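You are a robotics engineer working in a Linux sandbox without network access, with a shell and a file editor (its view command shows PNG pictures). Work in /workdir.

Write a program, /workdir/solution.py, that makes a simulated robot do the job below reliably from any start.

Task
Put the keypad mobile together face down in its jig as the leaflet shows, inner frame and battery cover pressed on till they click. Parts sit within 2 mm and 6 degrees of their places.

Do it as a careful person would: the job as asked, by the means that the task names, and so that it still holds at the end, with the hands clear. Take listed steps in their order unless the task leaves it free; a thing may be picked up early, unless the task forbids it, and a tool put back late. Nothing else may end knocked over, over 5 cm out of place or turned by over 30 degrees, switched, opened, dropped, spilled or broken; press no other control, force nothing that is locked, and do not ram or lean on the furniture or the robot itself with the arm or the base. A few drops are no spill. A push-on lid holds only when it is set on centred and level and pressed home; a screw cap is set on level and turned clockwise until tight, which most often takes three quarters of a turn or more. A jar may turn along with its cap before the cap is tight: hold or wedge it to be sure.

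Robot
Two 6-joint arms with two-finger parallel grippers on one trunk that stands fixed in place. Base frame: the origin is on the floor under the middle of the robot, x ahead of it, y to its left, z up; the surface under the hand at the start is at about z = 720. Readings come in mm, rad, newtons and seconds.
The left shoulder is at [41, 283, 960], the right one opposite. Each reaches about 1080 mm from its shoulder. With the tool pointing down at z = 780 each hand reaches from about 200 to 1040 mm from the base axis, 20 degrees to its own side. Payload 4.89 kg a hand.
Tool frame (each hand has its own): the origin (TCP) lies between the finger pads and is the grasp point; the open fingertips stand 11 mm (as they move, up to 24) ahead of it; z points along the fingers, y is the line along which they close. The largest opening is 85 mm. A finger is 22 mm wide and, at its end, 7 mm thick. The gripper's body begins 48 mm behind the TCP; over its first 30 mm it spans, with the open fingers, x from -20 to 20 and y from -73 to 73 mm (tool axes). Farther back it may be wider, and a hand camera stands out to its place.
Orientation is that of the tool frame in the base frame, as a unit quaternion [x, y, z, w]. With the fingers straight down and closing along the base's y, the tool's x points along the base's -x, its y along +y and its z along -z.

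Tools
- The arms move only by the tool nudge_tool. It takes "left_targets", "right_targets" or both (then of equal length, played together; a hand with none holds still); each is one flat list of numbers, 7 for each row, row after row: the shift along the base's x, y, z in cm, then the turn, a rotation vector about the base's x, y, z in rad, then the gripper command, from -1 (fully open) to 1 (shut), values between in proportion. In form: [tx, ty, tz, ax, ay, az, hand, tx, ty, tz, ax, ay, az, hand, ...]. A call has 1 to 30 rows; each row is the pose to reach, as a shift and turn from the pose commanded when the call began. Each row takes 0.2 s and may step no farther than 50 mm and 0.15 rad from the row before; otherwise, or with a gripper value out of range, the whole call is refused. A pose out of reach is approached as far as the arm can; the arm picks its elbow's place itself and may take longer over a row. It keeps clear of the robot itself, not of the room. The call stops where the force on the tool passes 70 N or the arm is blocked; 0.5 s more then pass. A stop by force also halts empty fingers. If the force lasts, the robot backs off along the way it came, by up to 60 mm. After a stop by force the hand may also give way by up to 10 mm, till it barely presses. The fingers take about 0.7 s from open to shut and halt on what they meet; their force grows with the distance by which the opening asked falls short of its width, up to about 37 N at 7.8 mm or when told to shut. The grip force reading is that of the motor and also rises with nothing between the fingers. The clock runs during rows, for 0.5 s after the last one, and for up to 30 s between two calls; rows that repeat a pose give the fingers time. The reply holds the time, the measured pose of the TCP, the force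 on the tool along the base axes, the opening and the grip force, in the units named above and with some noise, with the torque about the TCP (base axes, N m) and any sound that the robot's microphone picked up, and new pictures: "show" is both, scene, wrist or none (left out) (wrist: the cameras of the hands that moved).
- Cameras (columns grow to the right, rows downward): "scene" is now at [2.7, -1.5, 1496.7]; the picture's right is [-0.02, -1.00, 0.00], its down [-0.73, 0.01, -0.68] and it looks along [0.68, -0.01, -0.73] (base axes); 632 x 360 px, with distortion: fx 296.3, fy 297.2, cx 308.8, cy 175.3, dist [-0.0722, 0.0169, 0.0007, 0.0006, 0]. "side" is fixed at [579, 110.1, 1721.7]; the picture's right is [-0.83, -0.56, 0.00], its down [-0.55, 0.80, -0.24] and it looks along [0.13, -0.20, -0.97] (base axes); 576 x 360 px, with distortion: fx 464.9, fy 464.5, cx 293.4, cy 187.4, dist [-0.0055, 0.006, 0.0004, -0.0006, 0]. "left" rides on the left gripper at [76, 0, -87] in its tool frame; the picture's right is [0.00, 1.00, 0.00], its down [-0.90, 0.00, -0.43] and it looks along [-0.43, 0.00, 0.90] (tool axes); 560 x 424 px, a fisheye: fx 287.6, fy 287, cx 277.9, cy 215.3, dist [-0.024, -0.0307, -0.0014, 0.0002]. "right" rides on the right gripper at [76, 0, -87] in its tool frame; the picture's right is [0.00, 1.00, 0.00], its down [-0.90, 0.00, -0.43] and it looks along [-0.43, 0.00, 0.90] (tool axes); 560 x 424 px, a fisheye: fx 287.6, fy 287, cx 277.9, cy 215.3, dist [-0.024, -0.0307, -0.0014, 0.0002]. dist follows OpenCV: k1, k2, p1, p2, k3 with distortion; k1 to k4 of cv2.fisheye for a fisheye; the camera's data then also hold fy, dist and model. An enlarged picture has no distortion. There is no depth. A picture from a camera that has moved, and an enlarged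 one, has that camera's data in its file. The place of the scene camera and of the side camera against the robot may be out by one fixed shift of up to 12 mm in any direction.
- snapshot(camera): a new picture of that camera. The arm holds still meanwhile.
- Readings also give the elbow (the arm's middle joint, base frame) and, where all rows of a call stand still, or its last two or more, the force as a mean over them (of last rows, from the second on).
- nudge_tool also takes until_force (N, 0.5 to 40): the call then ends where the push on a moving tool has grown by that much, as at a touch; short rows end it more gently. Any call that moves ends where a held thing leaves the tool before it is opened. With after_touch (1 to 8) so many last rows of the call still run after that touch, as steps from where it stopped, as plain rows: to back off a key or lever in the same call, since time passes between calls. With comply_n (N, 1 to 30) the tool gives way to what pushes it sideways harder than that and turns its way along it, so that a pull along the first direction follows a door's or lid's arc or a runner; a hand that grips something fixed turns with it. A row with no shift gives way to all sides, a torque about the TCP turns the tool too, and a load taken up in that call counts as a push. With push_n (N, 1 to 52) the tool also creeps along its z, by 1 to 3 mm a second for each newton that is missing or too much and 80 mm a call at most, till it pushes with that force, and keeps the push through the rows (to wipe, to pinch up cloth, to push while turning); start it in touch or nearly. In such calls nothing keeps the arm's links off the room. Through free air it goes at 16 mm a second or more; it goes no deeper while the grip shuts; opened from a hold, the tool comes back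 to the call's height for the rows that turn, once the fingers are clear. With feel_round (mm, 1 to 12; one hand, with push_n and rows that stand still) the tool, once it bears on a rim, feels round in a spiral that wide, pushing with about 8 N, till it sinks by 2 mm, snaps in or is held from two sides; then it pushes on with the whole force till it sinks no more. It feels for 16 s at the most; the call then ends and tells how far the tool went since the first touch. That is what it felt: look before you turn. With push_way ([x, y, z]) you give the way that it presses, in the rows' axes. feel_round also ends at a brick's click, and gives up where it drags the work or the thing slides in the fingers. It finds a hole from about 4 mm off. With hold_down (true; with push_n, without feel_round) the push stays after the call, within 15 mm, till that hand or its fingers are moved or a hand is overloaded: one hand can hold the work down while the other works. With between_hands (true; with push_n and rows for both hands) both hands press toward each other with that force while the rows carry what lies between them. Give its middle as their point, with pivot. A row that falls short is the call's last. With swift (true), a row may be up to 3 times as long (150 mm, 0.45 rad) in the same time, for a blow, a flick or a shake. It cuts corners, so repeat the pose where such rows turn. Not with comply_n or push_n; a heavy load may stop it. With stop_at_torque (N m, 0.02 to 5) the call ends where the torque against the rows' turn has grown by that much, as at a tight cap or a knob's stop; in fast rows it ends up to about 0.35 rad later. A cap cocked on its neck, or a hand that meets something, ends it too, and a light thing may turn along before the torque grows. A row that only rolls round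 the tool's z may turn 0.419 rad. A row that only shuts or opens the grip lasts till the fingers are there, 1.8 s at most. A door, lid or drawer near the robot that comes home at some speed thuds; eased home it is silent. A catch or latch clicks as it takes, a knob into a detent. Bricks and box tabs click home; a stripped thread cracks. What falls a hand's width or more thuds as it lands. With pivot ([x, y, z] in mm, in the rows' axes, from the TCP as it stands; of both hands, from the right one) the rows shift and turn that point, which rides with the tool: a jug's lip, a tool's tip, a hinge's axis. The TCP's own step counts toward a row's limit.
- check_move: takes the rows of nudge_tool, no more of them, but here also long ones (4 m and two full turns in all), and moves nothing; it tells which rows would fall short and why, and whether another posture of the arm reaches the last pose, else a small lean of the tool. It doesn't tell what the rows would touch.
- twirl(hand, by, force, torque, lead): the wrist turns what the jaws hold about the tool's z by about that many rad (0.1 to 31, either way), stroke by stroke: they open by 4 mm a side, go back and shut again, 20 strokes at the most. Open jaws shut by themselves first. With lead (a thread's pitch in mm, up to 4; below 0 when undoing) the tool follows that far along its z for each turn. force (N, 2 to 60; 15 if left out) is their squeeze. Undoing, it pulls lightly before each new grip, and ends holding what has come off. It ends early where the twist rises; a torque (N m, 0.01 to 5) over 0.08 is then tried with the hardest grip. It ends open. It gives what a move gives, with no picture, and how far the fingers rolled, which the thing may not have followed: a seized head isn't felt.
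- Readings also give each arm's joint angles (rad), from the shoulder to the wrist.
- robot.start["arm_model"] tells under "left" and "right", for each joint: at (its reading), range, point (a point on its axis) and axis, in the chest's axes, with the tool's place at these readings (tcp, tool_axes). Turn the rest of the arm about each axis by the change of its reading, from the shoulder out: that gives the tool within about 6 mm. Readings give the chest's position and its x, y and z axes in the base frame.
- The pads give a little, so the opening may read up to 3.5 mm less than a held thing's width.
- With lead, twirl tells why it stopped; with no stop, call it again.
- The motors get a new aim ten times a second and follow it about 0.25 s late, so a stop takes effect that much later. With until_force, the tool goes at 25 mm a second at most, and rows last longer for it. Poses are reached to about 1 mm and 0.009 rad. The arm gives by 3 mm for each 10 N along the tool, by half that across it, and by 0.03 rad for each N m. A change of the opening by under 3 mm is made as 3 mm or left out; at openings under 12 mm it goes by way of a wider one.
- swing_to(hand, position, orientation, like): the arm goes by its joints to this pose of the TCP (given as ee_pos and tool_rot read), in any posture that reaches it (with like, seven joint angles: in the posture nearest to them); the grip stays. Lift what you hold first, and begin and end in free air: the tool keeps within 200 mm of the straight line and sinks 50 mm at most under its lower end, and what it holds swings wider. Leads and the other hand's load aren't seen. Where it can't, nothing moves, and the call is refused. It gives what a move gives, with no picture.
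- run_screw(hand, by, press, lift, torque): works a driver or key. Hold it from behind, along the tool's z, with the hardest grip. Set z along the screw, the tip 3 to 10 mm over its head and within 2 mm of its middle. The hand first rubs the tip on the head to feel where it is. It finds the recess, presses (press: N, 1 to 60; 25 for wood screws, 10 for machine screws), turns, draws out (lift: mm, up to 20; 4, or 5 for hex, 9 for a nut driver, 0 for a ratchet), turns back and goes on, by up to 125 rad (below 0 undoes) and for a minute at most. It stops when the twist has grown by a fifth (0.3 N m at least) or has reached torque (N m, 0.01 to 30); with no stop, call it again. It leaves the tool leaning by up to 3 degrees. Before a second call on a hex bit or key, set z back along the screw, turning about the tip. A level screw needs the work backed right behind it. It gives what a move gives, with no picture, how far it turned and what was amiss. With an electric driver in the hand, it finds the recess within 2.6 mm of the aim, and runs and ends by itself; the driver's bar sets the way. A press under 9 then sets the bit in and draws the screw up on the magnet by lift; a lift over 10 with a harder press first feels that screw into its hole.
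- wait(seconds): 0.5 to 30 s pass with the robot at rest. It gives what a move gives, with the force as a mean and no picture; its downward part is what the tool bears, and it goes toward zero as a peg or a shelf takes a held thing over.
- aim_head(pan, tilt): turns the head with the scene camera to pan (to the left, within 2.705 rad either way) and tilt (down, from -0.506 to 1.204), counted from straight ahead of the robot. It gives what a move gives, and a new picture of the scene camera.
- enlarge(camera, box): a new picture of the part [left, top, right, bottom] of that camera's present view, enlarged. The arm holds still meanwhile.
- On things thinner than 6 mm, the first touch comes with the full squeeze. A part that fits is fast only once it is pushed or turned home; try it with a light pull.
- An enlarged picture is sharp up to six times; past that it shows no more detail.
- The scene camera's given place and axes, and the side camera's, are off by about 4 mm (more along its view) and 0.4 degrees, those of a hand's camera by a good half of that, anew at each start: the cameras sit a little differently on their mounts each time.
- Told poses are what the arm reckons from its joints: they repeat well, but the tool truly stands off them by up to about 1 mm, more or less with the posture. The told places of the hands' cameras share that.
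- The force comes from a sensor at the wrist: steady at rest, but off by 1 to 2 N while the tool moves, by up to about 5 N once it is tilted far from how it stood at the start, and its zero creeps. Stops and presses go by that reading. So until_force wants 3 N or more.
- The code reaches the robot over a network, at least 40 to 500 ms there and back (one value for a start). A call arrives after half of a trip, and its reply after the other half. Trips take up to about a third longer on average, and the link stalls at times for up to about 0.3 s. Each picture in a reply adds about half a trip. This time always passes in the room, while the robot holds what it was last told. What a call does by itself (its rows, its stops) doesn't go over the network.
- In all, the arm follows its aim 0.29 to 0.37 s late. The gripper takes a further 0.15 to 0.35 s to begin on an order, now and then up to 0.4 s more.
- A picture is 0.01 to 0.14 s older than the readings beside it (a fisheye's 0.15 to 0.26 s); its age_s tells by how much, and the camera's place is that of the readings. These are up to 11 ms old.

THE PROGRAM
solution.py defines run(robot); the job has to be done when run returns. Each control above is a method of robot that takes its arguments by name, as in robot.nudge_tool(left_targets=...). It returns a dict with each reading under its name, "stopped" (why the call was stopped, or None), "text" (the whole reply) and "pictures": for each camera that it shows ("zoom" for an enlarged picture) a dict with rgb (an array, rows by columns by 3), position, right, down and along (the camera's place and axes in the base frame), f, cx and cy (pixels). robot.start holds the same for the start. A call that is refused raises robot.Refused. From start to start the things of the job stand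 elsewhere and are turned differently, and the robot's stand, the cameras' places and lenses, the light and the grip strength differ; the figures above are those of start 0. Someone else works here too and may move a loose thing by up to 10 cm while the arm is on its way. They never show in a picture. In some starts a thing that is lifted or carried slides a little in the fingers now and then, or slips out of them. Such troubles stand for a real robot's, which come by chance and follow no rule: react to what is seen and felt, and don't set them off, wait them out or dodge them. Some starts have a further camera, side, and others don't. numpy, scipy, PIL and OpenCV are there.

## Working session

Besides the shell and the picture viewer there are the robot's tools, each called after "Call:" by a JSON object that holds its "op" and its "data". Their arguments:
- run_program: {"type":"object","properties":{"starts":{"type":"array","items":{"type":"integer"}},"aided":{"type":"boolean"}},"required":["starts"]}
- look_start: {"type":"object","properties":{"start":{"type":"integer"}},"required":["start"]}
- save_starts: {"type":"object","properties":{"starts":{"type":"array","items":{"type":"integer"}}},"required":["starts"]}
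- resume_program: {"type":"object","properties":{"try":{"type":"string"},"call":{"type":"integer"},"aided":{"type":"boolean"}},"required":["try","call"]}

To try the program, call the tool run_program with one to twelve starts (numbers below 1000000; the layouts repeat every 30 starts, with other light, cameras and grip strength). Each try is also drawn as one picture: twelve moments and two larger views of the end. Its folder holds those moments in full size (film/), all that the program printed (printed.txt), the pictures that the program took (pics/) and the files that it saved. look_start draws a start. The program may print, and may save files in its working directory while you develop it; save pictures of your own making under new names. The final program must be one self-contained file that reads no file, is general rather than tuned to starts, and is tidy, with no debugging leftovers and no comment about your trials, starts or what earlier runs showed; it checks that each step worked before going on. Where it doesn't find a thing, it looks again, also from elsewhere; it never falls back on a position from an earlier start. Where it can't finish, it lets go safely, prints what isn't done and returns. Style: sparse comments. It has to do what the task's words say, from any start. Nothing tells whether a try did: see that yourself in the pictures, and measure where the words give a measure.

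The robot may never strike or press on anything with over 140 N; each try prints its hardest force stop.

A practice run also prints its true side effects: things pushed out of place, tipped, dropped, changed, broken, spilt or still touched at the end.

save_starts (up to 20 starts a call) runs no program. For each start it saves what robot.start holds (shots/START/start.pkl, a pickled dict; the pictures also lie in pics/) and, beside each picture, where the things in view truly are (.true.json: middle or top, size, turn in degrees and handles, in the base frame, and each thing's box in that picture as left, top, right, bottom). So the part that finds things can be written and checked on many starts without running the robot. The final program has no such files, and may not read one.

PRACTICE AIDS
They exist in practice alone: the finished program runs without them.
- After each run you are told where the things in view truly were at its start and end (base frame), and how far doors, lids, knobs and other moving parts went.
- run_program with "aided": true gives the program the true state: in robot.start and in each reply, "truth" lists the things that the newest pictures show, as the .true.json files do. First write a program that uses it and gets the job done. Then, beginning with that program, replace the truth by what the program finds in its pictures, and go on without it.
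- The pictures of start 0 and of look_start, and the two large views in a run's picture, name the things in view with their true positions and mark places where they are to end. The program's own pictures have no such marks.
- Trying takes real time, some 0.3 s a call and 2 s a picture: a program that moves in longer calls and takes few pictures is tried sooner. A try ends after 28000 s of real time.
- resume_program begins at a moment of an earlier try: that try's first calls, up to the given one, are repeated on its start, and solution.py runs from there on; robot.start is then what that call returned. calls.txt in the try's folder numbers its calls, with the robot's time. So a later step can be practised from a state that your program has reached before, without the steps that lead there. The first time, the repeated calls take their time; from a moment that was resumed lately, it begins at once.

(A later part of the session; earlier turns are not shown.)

```bash
cd /workdir; ls runs | tail -15; head -70 runs/064_start93/notes.txt 2>/dev/null | cut -c1-220
```

```text
063_start79
063_start90
063_start91
064_start46
064_start47
064_start48
064_start49
064_start92
064_start93
064_start94
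064_start95
064_start96
064_start97
064_start98
064_start99
[26] calibrated [839.96 -30.48 721.43] y-90.0 t0.2 [-1.89  1.24  0.37] 0.97
[39] calibrated [840.15 -30.74 716.06] y-90.1 t0.1 [-1.11 -1.29 -0.83] 0.96
[39]   charted front shell 0.85 [774.  80. 720.] y-111.3 t0.0
[39]   charted battery cover 0.79 [646.  30. 720.] y65.5 t0.0
[39]   charted main board 0.78 [916.  70. 728.] y-77.6 t0.0
[39]   charted charging socket 0.75 [961. 182. 720.] y-90.0 t0.0
[39]   charted earpiece 0.72 [906. -94. 720.] y11.3 t0.0
[39]   charted display 0.68 [762.31 -35.38 720.  ] y-142.8 t0.0
[39]   charted ringer 0.66 [ 810.   -226.15  720.  ] y20.0 t0.0
[39]   charted keypad 0.65 [770.   224.62 720.  ] y101.3 t0.0
[39]   charted torch lamp 0.60 [914. -55. 720.] y70.0 t0.0
[39]   charted inner frame 0.52 [ 624. -110.  720.] y3.3 t0.0
[39]   charted battery 0.47 [ 974.62 -261.54  720.  ] y46.3 t0.0
[39]   charted vibration motor 0.43 [ 752. -127.  720.] y0.0 t0.0
[39]   charted camera 0.31 [ 726. -178.  720.] y-11.3 t0.0
[39] chart 426s missing [] jig [840.06 -30.61 720.  ] y-90.1 t0.0
[42] gauge 719.18 3.12
[47] gauge 718.98 -2.45
[47] == front shell
[54] plan 3.80 right True q 2 lean 0.00 shift 0.00 skew 0.00 awkward 0.00
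[57]   spot#8 aim_at front shell [773.61  80.44 720.54] y-109.8 t0.1 d [-0.39  0.44  0.54] m 0.86
[60] TROUBLE the fingers are held up beside the front shell
[60] plan 3.80 right True q 0 lean 0.00 shift 0.00 skew 0.00 awkward 0.00
[65]   spot#9 aim_at front shell [773.45  79.92 720.5 ] y-110.0 t0.1 d [-0.17 -0.51  0.5 ] m 0.85
[68] TROUBLE the fingers are held up beside the front shell
[68] plan 4.80 left True q 2 lean 0.00 shift 0.00 skew 0.00 awkward 0.00
[73]   spot#10 aim_at front shell [773.58  80.4  720.53] y-110.0 t0.0 d [0.14 0.48 0.53] m 0.89
[76] TROUBLE the fingers are held up beside the front shell
[76] dislodge 0.67 [-18.8    6.83   0.  ] ('left', array([ 41.35, -15.03,  24.6 ]), np.float64(0.0))
[82] shoved [-26.32   9.56   0.  ] [-26.43   9.05   0.12] 720.10
[84] -- find front shell
[92] silhouette front shell [778.91  76.89 741.59] y-109.6 t17.2 0.59
[100]   spot#11 locate front shell [766.6  101.08 748.03] y-124.1 t18.8 d [-12.31  24.19   6.44] m 0.23
[100]   spot#12 locate front shell [756.7   72.04 747.45] y-114.8 t18.7 d [-22.21  -4.85   5.86] m 0.32
[100]   spot#13 locate front shell [761.82  85.71 710.18] y-111.1 t16.7 d [-2.58 -2.97  2.27] m 0.54
[100]   spot#14 locate front shell [761.95  91.2  708.33] y-105.1 t18.1 d [-2.45  2.52  0.43] m 0.39
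[100] examined front shell 0 [763.8   88.09 709.63] y-112.7 t20.7 0.44 changed -0.09 like 0.60 0.56 marks 0.17 0.23 False
[100]   spot#15 locate front shell [760.45  86.65 741.38] y-102.1 t3.7 d [-18.47   9.76  -0.21] m 0.22
[100]   spot#16 locate front shell [756.63  78.14 740.38] y-114.1 t7.0 d [-22.29   1.25  -1.21] m 0.40
[100]   spot#17 locate front shell [756.67  86.97 728.72] y-111.1 t14.0 d [-2.66  4.32 -1.33] m 0.56
[100]   spot#18 locate front shell [757.1   85.44 727.11] y-111.0 t10.1 d [-2.23  2.79 -2.94] m 0.68
[100] examined front shell 0 [756.77  87.17 720.  ] y-111.5 t0.7 0.85 changed 0.00 like 0.72 0.81 marks 0.97 0.97 True
[100] FOUND front shell 0 [756.77  87.17 720.  ] y-111.5 t0.0 1.85
[100] plan 3.80 left True q 0 lean 0.00 shift 0.00 skew 0.00 awkward 0.00
[105]   spot#19 aim_at front shell [756.49  87.09 720.34] y-111.3 t0.1 d [-0.28 -0.09  0.34] m 0.80
[108] TROUBLE the fingers are held up beside the front shell
[108] plan 15.80 left True q 0 lean 0.00 shift 0.00 skew 0.00 awkward 0.00
[110]   spot#20 aim_at front shell [756.62  87.26 720.29] y-111.3 t0.1 d [0.12 0.18 0.29] m 0.84
[113] TROUBLE the fingers are held up beside the front shell
[113] dislodge 0.67 [ 7.26 18.63  0.  ] ('left', array([-29.05, -74.54,  24.6 ]), np.float64(0.0))
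[119] shoved [10.17 26.09  0.  ] [ 9.64 25.9   0.32] 720.28
[121] -- find front shell
[129] silhouette front shell [780.6   78.03 748.68] y67.6 t25.0 0.78
[137]   spot#21 locate front shell [787.46  86.36 750.32] y-14.1 t28.7 d [6.85 8.33 1.64] m 0.27
[137]   spot#22 locate front shell [757.62  72.22 753.27] y-114.7 t26.1 d [-22.98  -5.81   4.59] m 0.28
[137]   spot#23 locate front shell [775.33  83.17 743.75] y-14.0 t28.4 d [2.02 2.52 0.32] m 0.22
[137]   spot#24 locate front shell [771.51  79.68 743.71] y-117.1 t26.0 d [-1.8  -0.97  0.28] m 0.14
[137] examined front shell 0 [774.64  81.43 739.07] y-14.5 t27.9 0.18 changed 0.36 like 0.40 0.34 marks 0.33 0.14 True
[137]   spot#25 locate front shell [767.29 102.18 748.9 ] y-101.9 t1.7 d [-13.31  24.15   0.21] m 0.24
[137]   spot#26 locate front shell [763.7   88.31 748.76] y-114.1 t4.7 d [-16.9   10.28   0.08] m 0.36
[137]   spot#27 locate front shell [768.46  96.36 732.22] y-113.2 t6.0 d [ 1.48 -0.7   0.58] m 0.27
[137]   spot#28 locate front shell [765.17  99.01 731.87] y-109.5 t7.9 d [-1.82  1.95  0.23] m 0.58
[137] examined front shell 0 [765.46  97.89 734.12] y-109.2 t9.2 0.38 changed 0.54 like 0.45 0.63 marks 0.14 0.49 True
[137]   spot#29 locate front shell [759.5   93.26 736.53] y-111.3 t35.9 d [-21.1   15.23 -12.15] m 0.35
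[137]   spot#30 locate front shell [760.22  92.8  736.23] y-111.8 t40.4 d [-20.38  14.77 -12.46] m 0.38
[137]   spot#31 locate front shell [758.29  94.63 734.31] y-115.9 t38.7 d [-1.67  1.8  -1.85] m 0.43
[137]   spot#32 locate front shell [760.22  93.02 736.09] y-111.8 t40.1 d [ 0.26  0.19 -0.06] m 0.37
[137] examined front shell 0 [759.54  93.   735.99] y-111.8 t34.6 0.37 changed 0.15 like 0.36 0.65 marks 0.24 0.31 True
[141]   spot#33 search front shell [763.6  103.62 719.49] y-111.2 t0.6 d [ 1.9   3.31 -0.51] m 0.96
[141]   spot#34 search front shell [789.85  55.87 728.67] y-111.1 t1.9 d [-50.21  86.48   0.87] m 0.19
```

```bash
cd /workdir; ls runs/064_start93; sed -n 38,70p runs/064_start93/calls.txt | cut -c1-260; cat src/g_grasp.py; cat src/a_head.py | sed -n 1,92p
```

```text
calls.txt
film
film.png
log.pkl
notes.txt
pics
printed.txt
solution.py
38 68.3 s nudge_tool
39 68.5 s enlarge
40 102.3 s nudge_tool
41 107.0 s nudge_tool
42 111.0 s nudge_tool
43 112.6 s nudge_tool
44 117.2 s nudge_tool
45 122.7 s nudge_tool
46 128.4 s nudge_tool
47 132.5 s nudge_tool
48 134.1 s nudge_tool
49 137.1 s nudge_tool
50 138.3 s nudge_tool
51 138.5 s enlarge
52 143.8 s nudge_tool
53 145.0 s nudge_tool
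54 145.2 s enlarge
55 146.9 s nudge_tool
56 150.4 s nudge_tool
57 150.6 s enlarge
58 153.3 s nudge_tool
59 156.1 s nudge_tool
60 157.5 s nudge_tool
61 159.2 s nudge_tool
62 164.4 s nudge_tool
63 165.8 s nudge_tool
64 169.3 s nudge_tool
65 169.5 s enlarge
66 172.3 s nudge_tool
67 175.1 s nudge_tool
68 176.6 s nudge_tool
69 178.2 s nudge_tool
70 183.3 s nudge_tool


# ---------------------------------------------------------------- grasps

def low_corner(r, width):
    """From the TCP to the lowest edge of the fingertips."""
    return r.apply([np.copysign(11, -r.apply([1, 0, 0])[2]), 0, tip(width)])


def hand_points(width):
    half, end = width / 2, tip(width)
    rim = [(x, 0) for x in np.linspace(-11, 11, 7)] + [(x, z) for x in (-11, 11) for z in (4, 8, 14, 22, 30)]
    fingers = [(x, half + y, end - z) for x, z in rim for y in (0, 3.7, 7.5)]
    fingers += [(x, half + y, end - z) for x in (-8, 0, 8) for y, z in ((11, 8), (15, 15), (16, 28))]
    body = [(x, y, z) for x in (-18, 18) for y, z in ((half + 22, end - 40), (min(73, half + 45), -45))]
    body += [(x, y, z) for x in (-40, 60, 98) for y in (0, 25) for z in (-72, -105)]
    body += [(x, y, z) for x, y in ((-45, 0), (0, 45), (45, 0)) for z in (-105, -160, -240)]
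    points = np.array(fingers + body)
    return np.vstack([points, points * [1, -1, 1]])


class Grasp:
    """A hold on a part. The hand is turned by `quarter` right angles against it, leans by `lean`
    and is shifted from its middle by `shift`. Where it can't reach otherwise, it grips `skew` askew.
    A `direct` grasp suits the part's seat too."""

    def __init__(self, part, arm, direct, hold, quarter, lean, shift, skew):
        self.part, self.arm, self.direct, self.hold = part, arm, direct, hold
        self.quarter, self.lean, self.shift, self.skew = quarter, lean, shift, skew
        self.width = part.shape.size[1 - quarter % 2]
        self.span = (self.width + 11 * abs(np.sin(skew))) / np.cos(skew)
        self.opening = min(85.0, self.span + 9 + 12 * abs(skew))
        # Jaws that stop just short of the thin board's width can't flip it if they ride over its edge.
        self.closed = self.width - (2.5 if part is BOARD else 8)
        self.cost = (np.degrees(abs(lean)) * (1.5 if direct and not part.long else 0.7)
                     + 0.25 * abs(shift) + 3 * np.degrees(abs(skew)))
        self.kind = (part, arm, quarter)

    def tool(self, pose):
        r = pointing_down(self.quarter * np.pi / 2 + self.skew, self.lean)
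        corner = low_corner(r, self.span - 2)
        slope = max(abs(np.tan(self.lean)), 1e-6)
        depth = 0.6 * (self.part.shape.top - self.hold)
        inward = (r.apply([0, 0, tip(self.span - 2)]) - corner) * [1, 1, 0]
        middle = inward / np.linalg.norm(inward) * (min(depth / slope, 22) - depth * slope) / 2
        anchor = turn(self.quarter * np.pi / 2).apply([self.shift, 0, self.hold])
        return pose @ Pose(anchor - middle - corner, r)

    def bite(self):
        """How deep the part's side reaches into the pads if it lies a little off its place."""
        shape, along = self.part.shape, turn(self.quarter * np.pi / 2).apply([1, 0, 0])
        flat = np.linspace(-1, 1, 21) * shape.patches[0].core[self.quarter % 2]
        edges = [self.tool(ORIGIN).inv().apply((flat[:, None] + off) * along + shape.top * UP) for off in (-1, 1)]
        return min(np.minimum(10 - abs(edge[:, 0]), tip(self.width) - edge[:, 2]).max() for edge in edges)

    def rolled(self, pose, lean):
        """The hand's pose at another lean, with the part turned over on the spot."""
        tool, corners = self.tool(pose), self.part.shape.box(pose).corners()
        roll = Rot.from_rotvec((lean - self.lean) * tool.r.apply([0, 1, 0]))
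        move = Pose(corners.mean(0) - roll.apply(corners.mean(0)), roll)
        tool = move @ tool
        lowest = min(*move.apply(corners)[:, 2], tool.p[2] + low_corner(tool.r, self.width)[2])
        return tool.moved((pose.p[2] - lowest) * UP)

    def holds(self):
        return (self.width + self.closed) / 2 < self.arm.width < self.span + 2

    def free(self, along, across):
        """Two values, for the way along the pads and the closing line, in the part's axes."""
        return (across, along) if self.quarter % 2 else (along, across)

    def seats(self, seat):
        """Of the poses in the seat that look alike, those that leave the closing line across the phone."""
        period = self.part.shape.period
        return [seat.turned(k * np.pi / 2) for k in range(4)
                if (k + self.quarter) % 2 == 0 and (period < 2 or k * np.pi / 2 % period < 0.01)]


def clash(tool, opening, boxes, bench):
    """A cost for how deep the hand would stand in other things."""
    points = tool.apply(hand_points(opening))
    height = points[:, 2] - TABLE
    depth = max(0, -height.min() - 1, -min(box.gap(points).min() for box in boxes))
    inside = bench.at(bench.bulky, points) + 6 - np.where(height > 82, 0.3 * height, 0)
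    return 20 * depth + 3 * max(0, inside.max())


def grasps(part, arms, direct, hold):
    turns = [0, 2] if part.long or (direct and part.shape.period > 2) else range(4)
    steepest = 46 if part.long else 12 if direct else 38
    # The thin board comes off a bare top only in the corners of the pads.
    flattest = 16 if part is BOARD and hold > -1 else 0
    ways = [(hold, lean, 0) for lean in range(-46, 47, 2) if flattest <= abs(lean) <= steepest]
    if part.long and not flattest:
        ways += [(hold - 1.5 * (hold < 0), lean, skew) for lean in (-46, 46) for skew in range(-32, 33, 4) if skew]
    reach = 30 if part.long else max(part.shape.size.min() / 2 - 10, 7.5)
    options = [Grasp(part, arm, direct, depth, quarter, np.radians(lean), shift, np.radians(skew))
               for arm, (depth, lean, skew), quarter, shift in product(arms, ways, turns, np.linspace(-reach, reach, 5))]
    return sorted(options, key=lambda grasp: grasp.cost)
"""Assembles the keypad mobile in its jig. Lengths in mm, angles in rad."""
import re
from collections import Counter
from contextlib import suppress
from copy import copy
from itertools import cycle, product

import cv2
import numpy as np
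from scipy.ndimage import gaussian_filter1d
from scipy.spatial.transform import Rotation as Rot

TABLE = 720.0
UP = np.array([0.0, 0.0, 1.0])


def turn(yaw):
    return Rot.from_rotvec([0, 0, yaw])


def wrap(angle, period=2 * np.pi):
    return (angle + period / 2) % period - period / 2


class Pose:
    def __init__(self, p, r=None):
        self.p = np.array(p, float)
        self.r = Rot.identity() if r is None else r

    def __matmul__(self, other):
        return Pose(self.apply(other.p), self.r * other.r)

    def apply(self, points):
        return self.r.apply(points) + self.p

    def inv(self):
        return Pose(-self.r.inv().apply(self.p), self.r.inv())

    def moved(self, shift):
        return Pose(self.p + shift, self.r)

    def turned(self, yaw):
        return Pose(self.p, self.r * turn(yaw))

    def level(self, z):
        return Pose([*self.p[:2], z], turn(self.yaw))

    @property
    def yaw(self):
        x = self.r.apply([1, 0, 0])
        return np.arctan2(x[1], x[0])

    @property
    def tilt(self):
        return np.arccos(np.clip(self.r.apply(UP)[2], -1, 1))


ORIGIN = Pose([0, 0, 0])


class Box:
    def __init__(self, pose, low, high):
        self.pose, self.low, self.high = pose, np.array(low, float), np.array(high, float)

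    def gap(self, points, axes=3):
        """How far points lie outside the box; below zero inside."""
        local = self.pose.inv().apply(points)
        return np.maximum(self.low - local, local - self.high)[..., :axes].max(-1)

    def hides(self, eye, points):
        start = self.pose.inv().apply(eye)
        ray = self.pose.inv().apply(points) - start
        ray[np.abs(ray) < 1e-9] = 1e-9
        a, b = (self.low - start) / ray, (self.high - start) / ray
        enter, leave = np.minimum(a, b).max(1), np.maximum(a, b).min(1)
        return (enter < leave) & (enter < 1) & (leave > 0)

    def corners(self):
        return self.pose.apply(list(product(*zip(self.low, self.high))))


class Trouble(Exception):
    pass


class Slip(Trouble):
    pass


class Lost(Trouble):
    pass
```

```bash
cd /workdir; cat src/../devlog.py; cat seq.py; cat tmp/drop3.py
```

```text
# ---- development hooks
import pickle as _pk, time as _tm, traceback as _tb
np.set_printoptions(precision=2, suppress=True, linewidth=200)
_LOG, _TXT, _ST = [], [], {}
def _f(a):
    if isinstance(a, (float, np.floating)): return '%.2f' % a
    if isinstance(a, Pose): return '%s y%.1f t%.1f' % (a.p, np.degrees(a.yaw), np.degrees(a.tilt))
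    return str(a)
def note(*a):
    _TXT.append('[%d] ' % _ST.get('n', 0) + ' '.join(_f(x) for x in a))
def _pp(p): return (p.p, p.r.as_quat())
def _plain(v):
    d = dict(v.__dict__)
    for k in ('told', 'pose'): d[k] = _pp(d[k])
    d['covers'] = [(_pp(b.pose), b.low, b.high) for b in d['covers']]
    d['rgb'] = cv2.imencode('.jpg', d['rgb'], [cv2.IMWRITE_JPEG_QUALITY, 98, cv2.IMWRITE_JPEG_SAMPLING_FACTOR, cv2.IMWRITE_JPEG_SAMPLING_FACTOR_444])[1]
    return d
_SH = {p.name + ('/%d' % k if k else ''): s for p in STEPS for k, s in enumerate(p.looks)}; _SH['jig'] = JIG
_PT = {p.name: p for p in STEPS}
_spot = spot
def spot(shape, view, near, *a, **k):
    pose, match = _spot(shape, view, near, *a, **k)
    name = [n for n, s in _SH.items() if s is shape][0]
    who = [f.name for f in _tb.extract_stack()[:-1] if f.name != '<listcomp>'][-1]
    if who != 'calibrate':
        note('  spot#%d' % len(_LOG), who, name, pose, 'd', pose.p - near.p, 'm', match)
    _LOG.append(dict(name=name, who=who, view=_plain(view), near=_pp(near), args=a[:4], pose=_pp(pose), match=match))
    return pose, match
_chart = Bench.chart
def _chart2(self, views, *a):
    t = _tm.time(); _chart(self, views, *a)
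    _ST.setdefault('charts', []).append(([_plain(v) for v in views], _pp(self.jig)))
    note('chart %.0fs' % (_tm.time() - t), 'missing', [p.name for p in STEPS if p not in self.loose and p not in self.fitted], 'jig', self.jig)
Bench.chart = _chart2
class _Robot:
    def __init__(s, r): s.r = r; s.start = r.start; s.Refused = r.Refused
    def __getattr__(s, name):
        f = getattr(s.r, name)
        def call(**k):
            _ST['n'] = _ST.get('n', 0) + 1
            res = f(**k)
            if res.get('stopped') and 'as much as was asked' not in res['stopped']: note('  STOP', res['stopped'][:200])
            for l in res['text'].split('\n'):
                if 'heard' in l: note('  SOUND', l[:200])
            if res.get('truth'): _ST['truth'] = res['truth']
            return res
        return call
def _enc(o):
    if isinstance(o, Pose): return ('POSE', o.p, o.r.as_quat())
    if isinstance(o, Part): return ('PART', o.name)
    if isinstance(o, dict): return {_enc(k): _enc(v) for k, v in o.items()}
    if isinstance(o, list): return [_enc(v) for v in o]
    return o
def _dec(o):
    if isinstance(o, tuple) and o and isinstance(o[0], str) and o[0] == 'POSE': return Pose(o[1], Rot.from_quat(o[2]))
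    if isinstance(o, tuple) and o and isinstance(o[0], str) and o[0] == 'PART': return _PT[o[1]]
    if isinstance(o, dict): return {_dec(k): _dec(v) for k, v in o.items()}
    if isinstance(o, list): return [_dec(v) for v in o]
    return o
import zlib as _zl
def _earlier(job):
    if job.earlier and _ST.get('in_part'):
        arm, views, known = job.earlier
        return arm.side, [_plain(v) for v in views], [(_pp(b.pose), b.low, b.high) for b in known]
def _unplain(d):
    v = View.__new__(View); v.__dict__.update(d); v.rgb = cv2.imdecode(v.rgb, 1)
    P = lambda t: Pose(t[0], Rot.from_quat(t[1]))
    v.told = P(d['told']); v.pose = P(d['pose']); v.covers = [Box(P(a), b, c) for a, b, c in d['covers']]
    return v
_remember = Job.remember_jig
def _remember2(self):
    if not _ST.pop('keep', False): _remember(self)
    _ST['in_part'] = True
Job.remember_jig = _remember2
_changes = Job.changes
def _changes2(self):
    out = _changes(self)
    _ST.setdefault('changes', []).append((_ST.get('n'), [_plain(c.view) for c in out], [cv2.imencode('.png', (c.map * 255).astype(np.uint8))[1] for c in out]))
    return out
Job.changes = _changes2
def _snap(self, part):
    _ST.setdefault('states', {})[_ST.get('n', 0)] = _zl.compress(_pk.dumps(dict(step=STEPS.index(part), bench=_enc(self.bench.__dict__), working=self.working and self.working.side, earlier=_earlier(self),
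        arms=[_enc({k: (dict(v, rgb=np.zeros_like(v['rgb'])) if k == 'lens' else v) for k, v in a.__dict__.items() if k != 'robot'}) for a in self.arms])), 1)
_fit_part = Job.fit_part
def _fit_part2(self, part):
    _ST['in_part'] = False
    _snap(self, part)
    note('==', part.name)
    return _fit_part(self, part)
Job.fit_part = _fit_part2
_find = Job.find
def _find2(self, part):
    if part in self.bench.last_seen or part not in self.bench.loose:
        _snap(self, part)
        note('-- find', part.name)
    return _find(self, part)
Job.find = _find2
RESUME = None
def _restore(robot, state):
    state = _pk.loads(_zl.decompress(state))
    job = Job.__new__(Job); job.bench = Bench(); job.bench.__dict__.update(_dec(state['bench'])); job.arms = []
    job.asides = cycle([70, -70, 0]); job.failed = Counter(); job.moves = Counter(); job.faced = False
    for d in state['arms']:
        a = Arm.__new__(Arm); a.grasp = None; a.__dict__.update(_dec(d)); a.robot = robot; job.arms.append(a)
    job.working = {a.side: a for a in job.arms}.get(state['working'])
    job.earlier = None
    if state.get('earlier'):
        side, views, known = state['earlier']; _ST['keep'] = True
        job.earlier = {a.side: a for a in job.arms}[side], [_unplain(v) for v in views], [Box(Pose(a[0], Rot.from_quat(a[1])), b, c) for a, b, c in known]
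    return job
def _resumed(robot):
    import glob
    state = _pk.load(open(sorted(glob.glob('/workdir/runs/%s*/log.pkl' % RESUME[0]), key=len)[0], 'rb'))['states'][RESUME[1]]
    _ST['n'] = RESUME[1]
    job = _restore(robot, state)
    if 'experiment' in globals(): return experiment(job)
    job.prepare = lambda: None
    job.bench.last_seen = {p: v for p, v in job.bench.last_seen.items() if p not in job.bench.loose}
    globals()['Job'] = lambda robot: job
    if len(RESUME) > 2: del STEPS[RESUME[2]:]
    _run(robot)
_run = run
def run(robot):
    t = _tm.time()
    try:
        (_resumed if RESUME else _run)(_Robot(robot))
    except Exception:
        print(_tb.format_exc()[-1500:])
    finally:
        open('notes.txt', 'w').write('\n'.join(_TXT) + '\n')
        _pk.dump(dict(log=_LOG, charts=_ST.get('charts'), states=_ST.get('states'), changes=_ST.get('changes')), open('log.pkl', 'wb'))
        print('real %.0fs cpu %.0fs' % (_tm.time() - t, _tm.process_time()))
import sys,re,glob
d=sorted(glob.glob(f'/workdir/runs/{sys.argv[1]}*'),key=len)[0]
L=open(d+'/notes.txt').read().split('\n'); on=False; out=[]
jig=[l for l in L if 'chart ' in l and 'jig' in l]
J=[float(v) for v in re.findall(r'-?[\d.]+',jig[0].split('jig')[1])[:2]] if jig else [0,0]
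print(d[-11:],'jig',J)
for l in L:
    if '== ' in l: on=sys.argv[2] in l
    if not on: continue
    n=l.split(']')[0][1:]
    if 'FOUND' in l:
        v=[float(x) for x in re.findall(r'-?\d+\.?\d*',l.split('FOUND')[1])]
        out.append('\n%s F%d(%.0f,%.0f,%.0f) y%.0f t%.0f'%(n,v[0],v[1]-J[0],v[2]-J[1],v[3]-720,v[4],v[5]))
    elif '-- find' in l: out.append('f@'+n)
    elif ' plan ' in l: w=l.split(); out.append('p%.0f%s%s/l%.0f/s%.0f'%(float(w[2]),w[3][0],'D' if w[4]=='True' else '',float(w[8]),float(w[12])))
    elif 'TROUBLE' in l: out.append({'held up b':'HU','missed':'MISS','not where':'NW','slipped':'SLIP','dropped':'DROP','reach':'FAR'}.get(next((k for k in ('held up b','missed','not where','slipped','dropped','reach') if k in l),0),l.split('TROUBLE')[1][:50]))
    elif 'dragged' in l: v=[float(x) for x in re.findall(r'-?\d+\.?\d*',l.split('dragged')[1])]; out.append('DRAG(%.0f,%.0f)->(%.0f,%.0f) z%.0f'%(v[0],v[1],v[3],v[4],v[6]-720))
    elif 'shoved' in l: v=[float(x) for x in re.findall(r'-?\d+\.?\d*',l.split('shoved')[1])]; out.append('SHOVE(%.0f,%.0f)->(%.0f,%.0f) z%.1f'%(v[0],v[1],v[3],v[4],v[6]-720))
    elif 'gripped' in l: w=l.split(); out.append('g%.0f/h%s'%(float(w[2]),w[4]))
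    elif 'chart ' in l: out.append('CHART')
print(' '.join(out))
# practice only: lets the board and one more long part fall by the jig
_rng = np.random.default_rng()
_DROP = {}
_WHICH = [BOARD, FRAME if _rng.random() < 0.4 else STEPS[-1]]
_rows = Arm.rows
def _rows2(self, poses, **options):
    g = self.grasp
    if _ST.get('n', 0) > 900 and not g and not _DROP.get('out'):
        _DROP['out'] = True
        raise Lost('the test is over')
    who = [f.name for f in _tb.extract_stack()]
    if g and 'recover' not in who and 'carry' in who and 'place' in who and not options:
        job = _DROP['job']
        if g.part not in _DROP:
            _DROP[g.part] = _rng.uniform(35, 72) if g.part in _WHICH else -1
        mid = [job.bench.jig.inv().apply((q @ g.tool(ORIGIN).inv()).p) for q in poses]
        near = [k for k, m in enumerate(mid) if abs(m[1]) < _DROP[g.part] and abs(m[0]) < 85]
        if near and np.linalg.norm((poses[-1].p - self.aim.p)[:2]) > 5:
            k = near[0]; _DROP[g.part] = -1
            flat = []
            poses = poses[:k + 1] + [poses[k]] * 2
            opened = float(np.clip(1 - 2 * (g.span + 6) / 85, -1, 1))
            for i, pose in enumerate(poses):
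                flat += [*(pose.p - self.aim.p) / 10, *(pose.r * self.aim.r.inv()).as_rotvec(), opened if i >= k else self.command]
            self.read(self.robot.nudge_tool(**{f'{self.side}_targets': [float(v) for v in flat]}))
            self.aim, self.command = self.tool, opened
            note('FORCED DROP', g.part.name, job.bench.jig.inv().apply(self.tool.p))
            raise Slip(f'the {g.part.name} was dropped (test)')
    return _rows(self, poses, **options)
Arm.rows = _rows2
_fp = Job.fit_part
def _fp2(self, part):
    _DROP['job'] = self
    return _fp(self, part)
Job.fit_part = _fp2
```

```bash
cd /workdir; ls runs/064_start93/film runs/064_start93/pics | head -60; cat runs/064_start93/printed.txt | tail -20; cat show.py; grep -n "STOP\|SOUND" runs/064_start93/notes.txt | head
```

```text
runs/064_start93/film:
00_0s.png
01_41s.png
02_67s.png
03_145s.png
04_211s.png
05_268s.png
06_376s.png
07_467s.png
08_658s.png
09_919s.png
10_1019s.png
11_1131s.png

runs/064_start93/pics:
000_left.json
000_left.png
000_right.json
000_right.png
000_scene.json
000_scene.png
000_side.json
000_side.png
005_zoom.json
005_zoom.png
008_zoom.json
008_zoom.png
013_zoom.json
013_zoom.png
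017_zoom.json
017_zoom.png
021_zoom.json
021_zoom.png
025_zoom.json
025_zoom.png
028_zoom.json
028_zoom.png
032_zoom.json
032_zoom.png
038_zoom.json
038_zoom.png
042_zoom.json
042_zoom.png
045_zoom.json
045_zoom.png
049_zoom.json
049_zoom.png
066_zoom.json
066_zoom.png
070_zoom.json
070_zoom.png
073_zoom.json
073_zoom.png
083_zoom.json
083_zoom.png
093_zoom.json
093_zoom.png
112_zoom.json
112_zoom.png
115_zoom.json
Trying again, as the fingers are held up beside the front shell.
Trying again, as the fingers are held up beside the front shell.
Trying again, as the fingers are held up beside the front shell.
Trying again, as the fingers are held up beside the front shell.
Trying again, as the fingers are held up beside the front shell.
Trying again, as the fingers are held up beside the front shell.
Trying again, as the fingers are held up beside the front shell.
Trying again, as the fingers are held up beside the front shell.
Trying again, as the fingers are held up beside the front shell.
Trying again, as the fingers are held up beside the front shell.
Trying again, as the fingers are held up beside the front shell.
Trying again, as the fingers are held up beside the front shell.
Trying again, as the fingers are held up beside the front shell.
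Trying again, as the fingers are held up beside the front shell.
Trying again, as the fingers are held up beside the front shell.
Trying again, as the fingers are held up beside the front shell.
Trying again, as the fingers are held up beside the front shell.
Stopped, as the front shell could not be fitted. Not fitted: front shell, earpiece, charging socket, display, keypad, main board, inner frame, camera, vibration motor, torch lamp, ringer, battery, battery cover
real 2308s cpu 313s
import sys
from dv import *
run=sys.argv[1]; ids=[int(a) for a in sys.argv[2:]]
L=pickle.load(open(sorted(glob.glob(f'/workdir/runs/{run}*/log.pkl'),key=len)[0],'rb'))['log']
P=lambda t: Pose(t[0],Rot.from_quat(t[1]))
ims=[]
for i in ids:
    e=L[i]; v=unplain(e['view']); im=overlay(SHAPES[e['name']],v,P(e['pose']))
    cv2.putText(im,'%d %s %s %.2f'%(i,e['who'],e['name'],e['match']),(4,16),0,0.5,(255,255,0),1,cv2.LINE_AA)
    ims.append(im)
save('/workdir/tmp/show.png',tile(ims,3 if len(ims)>4 else 2))
```

```bash
cd /workdir; for s in 46 47 48 49 92 94 96 99; do python3 seq.py 064_start$s "main board" | cut -c1-260; done
```

```text
064_start46 jig [740.01, 119.89]
p4lD/l0/s0 g44/h-2.35 DROP f@250 
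264 F0(58,57,5) y-80 t13 p113lD/l4/s0 SHOVE(28,-166)->(29,-165) z0.8 f@273 
298 F0(84,-89,0) y-81 t0 p14lD/l16/s0 g41/h0.62 MISS p15rD/l16/s0 p14rD/l16/s0 g42/h0.62 MISS SHOVE(5,-28)->(6,-28) z0.9 f@333 
358 F0(90,-100,0) y-80 t0 p15rD/l16/s0 g42/h0.31 MISS p26rD/l16/s0 p26rD/l16/s0 g41/h0.32 MISS SHOVE(28,5)->(28,5) z0.9 f@393 
420 F0(110,-96,0) y-80 t0 p27lD/l16/s0 g42/h0.17 MISS p28lD/l-16/s0 p28lD/l-16/s0 g43/h0.04
064_start47 jig [790.02, 119.77]
p4lD/l0/s0 g44/h-2.57 DROP f@261 
276 F0(63,24,8) y-86 t0 p39lD/l4/s0 HU p51lD/l4/s0 HU SHOVE(-10,148)->(-9,148) z1.0 f@297 
322 F0(65,163,0) y-92 t0 p26lD/l16/s0 g42/h0.74 MISS p38lD/l16/s0 p38lD/l16/s0 g42/h1.00 MISS SHOVE(20,19)->(20,20) z0.2 f@358 
383 F0(84,166,0) y-87 t0 p38lD/l16/s0 g42/h0.39 MISS p50lD/l16/s0 g42/h0.26 MISS SHOVE(-21,19)->(-20,19) z0.8 f@418 
443 F0(76,167,0) y-88 t0 p50lD/l16/s0 g42/h0.46 MISS p62lD/l16/s0 p62lD/l16/s0 g43/h-0.12
064_start48 jig [840.19, 69.85]
p74lD/l46/s8 g46/h-4.12 DROP f@261 
276 F0(53,15,6) y-95 t12 p122lD/l-36/s0 SHOVE(-0,148)->(0,148) z0.0 f@285 
299 F0(63,152,0) y-90 t0 p14lD/l16/s0 g42/h0.74 MISS p26lD/l16/s0 p26lD/l16/s0 g41/h0.43 MISS SHOVE(-35,33)->(-34,32) z0.9 f@336 
350 F0(40,177,0) y-93 t0 p26lD/l16/s0 g42/h0.09 MISS p38lD/l16/s0 g42/h0.55 MISS SHOVE(-28,1)->(-27,1) z1.2 f@387 
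401 F0(44,177,0) y-92 t0 p38lD/l16/s0 g42/h-0.01 MISS p50lD/l16/s0 g42/h0.34 MISS SHOVE(-19,20)->(-20,20) z0.7 f@433 
444 F0(36,188,0) y-93 t0 p50lD/l16/s0 g42/h0.83 MISS p62lD/l16/s0 p62lD/l16/s0 g42/h0.53 MISS SHOVE(28,0)->(27,0) z1.0 f@477 
488 F0(40,189,0) y-93 t0 p62lD/l16/s0 g41/h0.62 MISS p74lD/l16/s0 p74lD/l16/s0 g42/h0.34 MISS SHOVE(-21,-19)->(-21,-18) z0.8 f@521 
535 F0(38,186,0) y-92 t0 p74lD/l16/s0 g42/h0.48 MISS p86lD/l16/s0 g42/h0.35 MISS SHOVE(20,19)->(20,19) z0.1 f@566 
577 F0(48,186,0) y-90 t0 p86lD/l16/s0 g42/h0.64 MISS
064_start49 jig [839.87, 19.76]
p12lD/l14/s0 g44/h-2.49 DROP f@276 
291 F0(62,26,8) y-91 t0 p54lD/l-4/s0 HU p61rD/l20/s0 HU DRAG(24,10)->(24,9) z9 f@317 
331 F0(64,28,8) y-91 t0 p61lD/l4/s0 HU p53lD/l-6/s0 HU SHOVE(0,148)->(1,147) z0.3 f@355 
380 F0(72,160,0) y-97 t0 p38lD/l16/s0 g42/h0.70 MISS p38lD/l16/s0 p38lD/l16/s0 g43/h0.80  the main board is not seen between the fingers DRAG(-5,160)->(-5,160) z1 f@432 
457 F0(68,215,0) y-90 t0 p50lD/l16/s0 g42/h0.78 MISS p50lD/l16/s0 p50lD/l16/s0 g42/h0.45 MISS SHOVE(-128,0)->(-129,0) z0.3 f@489 
500 F0(-56,215,0) y-90 t0 p23rD/l-24/s0 g41/h0.26 MISS p30rD/l24/s0 p32rD/l26/s0 g42/h0.59 MISS SHOVE(0,-28)->(0,-28) z1.2 f@540 
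551 F0(-55,205,0) y-89 t0 p34rD/l-22/s0 g42/h0.50 MISS p41rD/l22/s0 p45rD/l28/s0 g42/h0.72 MISS SHOVE(28,1)->(28,0) z1.0 f@591 
602 F0(-30,208,0) y-88 t0 p53rD/l-32/s0 g42/h0.71 MISS
064_start92 jig [889.74, 120.21]
p105lD/l46/s24 g48/h-4.33 DROP f@269 
284 F0(71,21,4) y-94 t9 p130lD/l0/s0 SHOVE(1,148)->(1,148) z-0.2 f@293 
307 F0(68,158,3) y-91 t6 p45lD/l0/s0 HU p56lD/l0/s0 HU SHOVE(-89,92)->(-88,93) z5.5 f@326 
337 F0(53,170,0) y-91 t0 p26lD/l16/s0 g42/h0.12 MISS p38lD/l16/s0 g42/h0.73 MISS SHOVE(-68,2)->(-67,2) z0.1 f@370 
384 F0(1,174,0) y-97 t0 p38lD/l16/s0 g42/h0.43 MISS p50lD/l16/s0 p50lD/l16/s0 g42/h0.34 MISS SHOVE(-30,38)->(-29,37) z0.9 f@420 
431 F0(5,189,0) y-95 t0 p50lD/l16/s0 g42/h0.74 MISS p62lD/l16/s0 p62lD/l16/s0 g41/h0.49 MISS SHOVE(-28,0)->(-29,0) z-0.1 f@467 
478 F0(-3,188,0) y-90 t0 p62lD/l16/s0 g42/h0.02 MISS p74lD/l16/s0 g42/h0.71 MISS SHOVE(-20,-20)->(-20,-20) z0.9 f@511 
525 F0(-7,176,0) y-89 t0 p74lD/l16/s0 g42/h0.46 MISS p86lD/l16/s0 p86lD/l16/s0 g43/h0.50  the main board does not sit in its place f@593 CHART 
665 F0(0,177,0) y-88 t0 p86lD/l16/s0 g42/h-0.29 MISS p98lD/l16/s0 NW
064_start94 jig [840.22, 70.09]
p67rD/l46/s-8 g46/h-4.08 DROP f@418 
433 F0(74,3,0) y-91 t0 p78lD/l16/s0 SHOVE(-0,148)->(-0,147) z-0.2 f@442 
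456 F0(81,139,0) y-94 t0 p14lD/l16/s0 g42/h0.71 MISS p14lD/l16/s0 p14lD/l16/s0 g41/h0.45 MISS SHOVE(-21,-19)->(-20,-19) z0.2 f@494 
509 F0(84,137,0) y-89 t0 p26lD/l16/s0 g42/h0.56 MISS p26lD/l16/s0 p26lD/l16/s0 g42/h0.54 MISS SHOVE(-62,63)->(-38,38) z-0.1 f@546 
560 F0(70,141,0) y-89 t0 p38lD/l16/s0 g42/h0.60 MISS p38lD/l16/s0 p38lD/l16/s0 g40/h0.03 MISS SHOVE(-1,28)->(-1,28) z0.1 f@595 
609 F0(82,158,0) y-89 t0 p50lD/l16/s0 g42/h0.71 MISS p50lD/l16/s0 p50lD/l16/s0 g42/h0.60 MISS SHOVE(-35,33)->(-34,33) z0.2 f@644 
658 F0(60,161,0) y-94 t0 p62lD/l16/s0 g42/h0.40 MISS p62lD/l16/s0 g42/h0.75 MISS SHOVE(-0,28)->(1,28) z0.4 f@698 
712 F0(64,178,0) y-94 t0 p74lD/l16/s0 g42/h0.46 MISS p74lD/l16/s0 p74lD/l16/s0 g43/h-0.10 SLIP
064_start96 jig [739.82, 70.11]
p4lD/l0/s0 g44/h-2.25 DROP f@258 
283 F0(57,16,9) y-90 t3 p68lD/l0/s0 SHOVE(-0,148)->(-1,147) z0.3 f@292 
317 F0(64,154,0) y-90 t0 p14lD/l16/s0 g42/h0.44 MISS p22rD/l28/s0 p20rD/l26/s0 g42/h0.45 MISS SHOVE(28,-0)->(27,0) z0.9 f@352 
378 F0(70,155,0) y-88 t0 p26lD/l16/s0 g42/h0.41 MISS p26lD/l16/s0 p26lD/l16/s0 g42/h0.60 MISS SHOVE(-21,19)->(-20,19) z0.7 f@413 
438 F0(74,164,0) y-91 t0 p31rD/l-34/s0 g42/h0.66 MISS p36rD/l34/s0 p37rD/l36/s0 g41/h0.38 MISS SHOVE(-28,0)->(-28,-0) z0.1 f@475 
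501 F0(63,164,0) y-91 t0 p38lD/l16/s0 g41/h0.43 MISS p38lD/l16/s0 p38lD/l16/s0 g42/h0.47 MISS SHOVE(0,28)->(-0,29) z0.5 f@536 
561 F0(67,182,0) y-91 t0 p44rD/l-36/s0 g42/h0.91 MISS p49rD/l36/s0 p51rD/l38/s0 g42/h0.32 MISS SHOVE(28,-0)->(27,-0) z0.8 f@597 
608 F0(84,183,0) y-91 t0 p50lD/l16/s0 g42/h0.68 MISS p50lD/l16/s0 g42/h0.67 MISS
064_start99 jig [739.83, -80.07]
p5rD/l0/s0 g44/h-2.41 DROP f@257 
273 F0(63,9,4) y-91 t12 p90rD/l2/s0 SHOVE(2,168)->(2,168) z-0.1 f@282 
297 F0(66,167,0) y-91 t0 p14lD/l16/s0 g42/h0.77 MISS p14lD/l16/s0 p14lD/l16/s0 g42/h-0.16 MISS SHOVE(28,-0)->(28,-1) z0.7 f@334 
349 F0(75,167,0) y-90 t0 p15rD/l16/s0 g42/h0.42 MISS p26rD/l16/s0 p26rD/l16/s0 g42/h0.62 MISS SHOVE(28,1)->(28,1) z0.7 f@379 
394 F0(98,169,0) y-87 t0 p33lD/l18/s0 g42/h1.11 MISS p36lD/l22/s0 p26lD/l16/s0 g42/h0.59 MISS SHOVE(-1,28)->(-1,27) z0.2 f@434 
445 F0(86,185,0) y-88 t0 p29rD/l-16/s0 g42/h0.35 MISS p38rD/l16/s0 p38rD/l16/s0 g42/h-0.02 MISS SHOVE(-28,-1)->(-28,-1) z1.5 f@481 
492 F0(86,185,0) y-87 t0 p38lD/l16/s0 g42/h0.27 MISS p38lD/l16/s0 g42/h0.73 MISS SHOVE(21,-19)->(21,-18) z0.5 f@529 
556 F0(97,186,0) y-86 t0 p53rD/l-16/s0 g41/h0.63 MISS p57lD/l16/s0 p56lD/l16/s0 g42/h0.46 MISS
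```

```bash
cd /workdir; python3 show.py 064_start93 8 9 10 19; cat src/d_models.py; sed -n 55,64p runs/064_start94/calls.txt; grep -n "gripped\|gauge\|aim_at" runs/064_start94/notes.txt | head -6
```

```text
# ---------------------------------------------------------------- the things

class Part:
    """A step of the leaflet. The part sits at x, z on `guide`, or on the jig.

    The fingertips grip it `hold` over its underside, and its middle is `crown` high.
    `shape` is the one of its `looks` that it was last seen in.
    """

    def __init__(self, name, guide, x, z, hold, shape, crown=None, clicks=False, back=None):
        self.name, self.guide, self.hold, self.shape, self.clicks = name, guide, hold, shape, clicks
        self.crown = crown or shape.height
        self.place = Pose([x, 0, z])
        self.seat = guide.seat @ self.place if guide else self.place
        self.long = bool(shape.size[0] > 85)
        self.upright, self.looks = shape, [shape] + ([] if self.long else shape.fallen(back))

    @property
    def fallen(self):
        return self.shape is not self.upright

    @property
    def on_side(self):
        return self.shape.height > self.upright.height + 1

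    def face_up(self, view, pose):
        return self.long or marks(self.upright, view, pose) > 0.45

    def tipped(self):
        """The upright shape's pose in the shape on its side, with the face towards -x."""
        about = turn(np.pi / 2 * (abs(self.shape.height - self.upright.size[0]) > 1))
        return Pose([self.upright.top / 2, 0, self.shape.height / 2], Rot.from_rotvec([0, -np.pi / 2, 0]) * about)


# Every thing has x towards the phone's foot and z = 0 at its underside.
JIG = Shape([Patch('brown', 7.8, 160, 83.9, 4, foot=0)], np.pi,
            [(0, 80, 0, 42, 8), (0, 104, 0, 13, 6), (0, 69, 0, 19, 16), (48, 69, 0, 33, 16),
             (52, 69, 28, 33, 20.5), (64, 69, 16, 33, 20.5)])
BOARD_REST = Shape([Patch('black', 8, 110, 32)])
SHELL = Part('front shell', None, 0, 16, 0.5, Shape(
    [Patch('blue', 4.1, 128, 56, 6.8, foot=0.3), Patch('black', 1.5, 36, 30, 1, x=-25),
     Patch('table', 1.5, 42, 36, 2, x=23, weight=0.5)],
    blocks=[(0, 64, 0, 28, 1.5), (0, 3, 0, 20, 3.7), (47, 61, 0, 20, 3.7), (0, 48, 19, 22, 3.7),
            (59.5, 64, 14, 22.5, 10), (50, 60, 19.5, 27, 10)]), crown=3.7)
BOARD = Part('main board', SHELL, 0, 6.8, -3.0, Shape(
    [Patch('green', 1.6, 120, 44, 1.5, foot=0), Patch('silver', 3, 28, 30, x=-36, y=-1),
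     Patch('silver', 3, 18, 14, x=-6.5, y=-9)] + [Patch('gold', 2.2, 5, 3, x=53.5, y=y) for y in (-6, 0, 6)]))
FRAME = Part('inner frame', SHELL, 0, 4.5, 1.5, Shape(
    [Patch('grey', 7.2, 128, 56, 6.5, foot=0)]
    + [Patch('grey', 8, lx, ly, x=x) for x, lx, ly in
       ((-54.5, 11, 22), (-40, 14, 14), (-22, 18, 32), (-3.5, 15, None), (32, 54, 46))]
    + [Patch('gold', 7.2, 2.7, x=55, y=y, weight=2) for y in (-6, 0, 6)],
    blocks=[(0, 64, 0, 28, 7.2), (0, 61, 0, 20, 9.3)]), clicks=True)
STEPS = [
    SHELL,
    Part('earpiece', SHELL, -54.4, 1.5, 1.2, Shape(
        [Patch('red', 5, 9, 18, 1, foot=0)] + [Patch('gold', 5, 2.5, y=y, weight=2) for y in (-5, 5)], np.pi)),
    Part('charging socket', SHELL, 55, 1.5, 1.2, Shape(
        [Patch('silver', 5, 10, 14, 1, foot=0), Patch('gold', 5, 4, 10, weight=2)], np.pi)),
    Part('display', SHELL, -25, 1.5, 1.0, Shape(
        [Patch('white', 4.5, 42, 36, 1, foot=0), Patch('silver', 4.5, 38, 32, 1, weight=0.2),
         Patch('amber', 4.5, 16, 18, 1, x=13, weight=2)]), crown=5.2,
         back=[Patch('white', 4.5, 42, 36, 1, foot=0), Patch('black', 4.5, 38, 32, 1)]),
    Part('keypad', SHELL, 23, 0.7, 2.7, Shape(
        [Patch('pale', 6.7, 46, 40, 1, foot=1.5), Patch('dark', 6.7, 6, 34, 1, x=-18)]
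        + [Patch('dark', 6.7, 3.25, x=x, y=y) for x in (-8.2, 0, 8.2, 16.4) for y in (-11.55, 0, 11.55)]), crown=5.9,
         back=[Patch('pale', 4.7, 46, 40, 1, foot=0), Patch('dark', 6.7, 40, 34, 2, foot=4.7)]),
    BOARD,
    FRAME,
    Part('camera', FRAME, -40, 7.2, 1.4, Shape(
        [Patch('black', 5.5, 12, 12, 1, foot=0), Patch('silver', 5.5, 9), Patch('navy', 5.5, 6)], np.pi / 2)),
    Part('vibration motor', FRAME, -3.5, 7.2, 1.4, Shape(
        [Patch('brass', 5.5, 13, foot=0), Patch('black', 5.5, 8)], 0.01)),
    Part('torch lamp', FRAME, -54.5, 7.2, 1.4, Shape(
        [Patch('yellow', 5.5, 9, 20, 1, foot=0)] + [Patch('white', 5.5, 5.6, y=y) for y in (-5, 5)], np.pi)),
    Part('ringer', FRAME, -22, 7.2, 1.4, Shape(
        [Patch('orange', 5.5, 16, 30, 2, foot=0), Patch('pale', 5.5, 12, 25)], np.pi)),
    Part('battery', FRAME, 32, 7.2, 1.4, Shape(
        [Patch('black', 5.5, 52, 44, 1.5, foot=0), Patch('white', 5.5, 47, 39), Patch('red', 5.5, 8, 40, x=22)]
        + [Patch('gold', 5.5, 4, 4, x=24, y=y) for y in (-6, 0, 6)])),
    Part('battery cover', FRAME, 0, 7.2, 1.5, Shape(
        [Patch('blue', 7, 128, 56, 6, foot=0), Patch('white', 7, 6, 17, 2.5, x=-55, weight=2),
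         Patch('silver', 7, 11.8, x=-40.5, weight=2), Patch('black', 7, 6.8, x=-40.5, weight=2)]), clicks=True),
]
55 147.7 s nudge_tool
56 151.8 s nudge_tool
57 155.3 s nudge_tool
58 155.4 s enlarge
59 158.2 s nudge_tool
60 162.2 s nudge_tool
61 163.4 s nudge_tool
62 165.1 s nudge_tool
63 165.2 s enlarge
64 166.5 s nudge_tool
17:[42] gauge 719.46 3.02
18:[47] gauge 719.38 -0.88
21:[58]   spot#8 aim_at front shell [691.4   55.81 720.6 ] y-122.2 t0.1 d [ 1.4  -0.19  0.6 ] m 0.91
22:[62] gripped 56.20 h 1.09 floor 719.92
36:[91]   spot#14 aim_at earpiece [742.55 -68.32 719.99] y-27.6 t0.0 d [-0.45  0.68 -0.01] m 1.00
37:[95] gripped 18.00 h 1.32 floor 719.96
```

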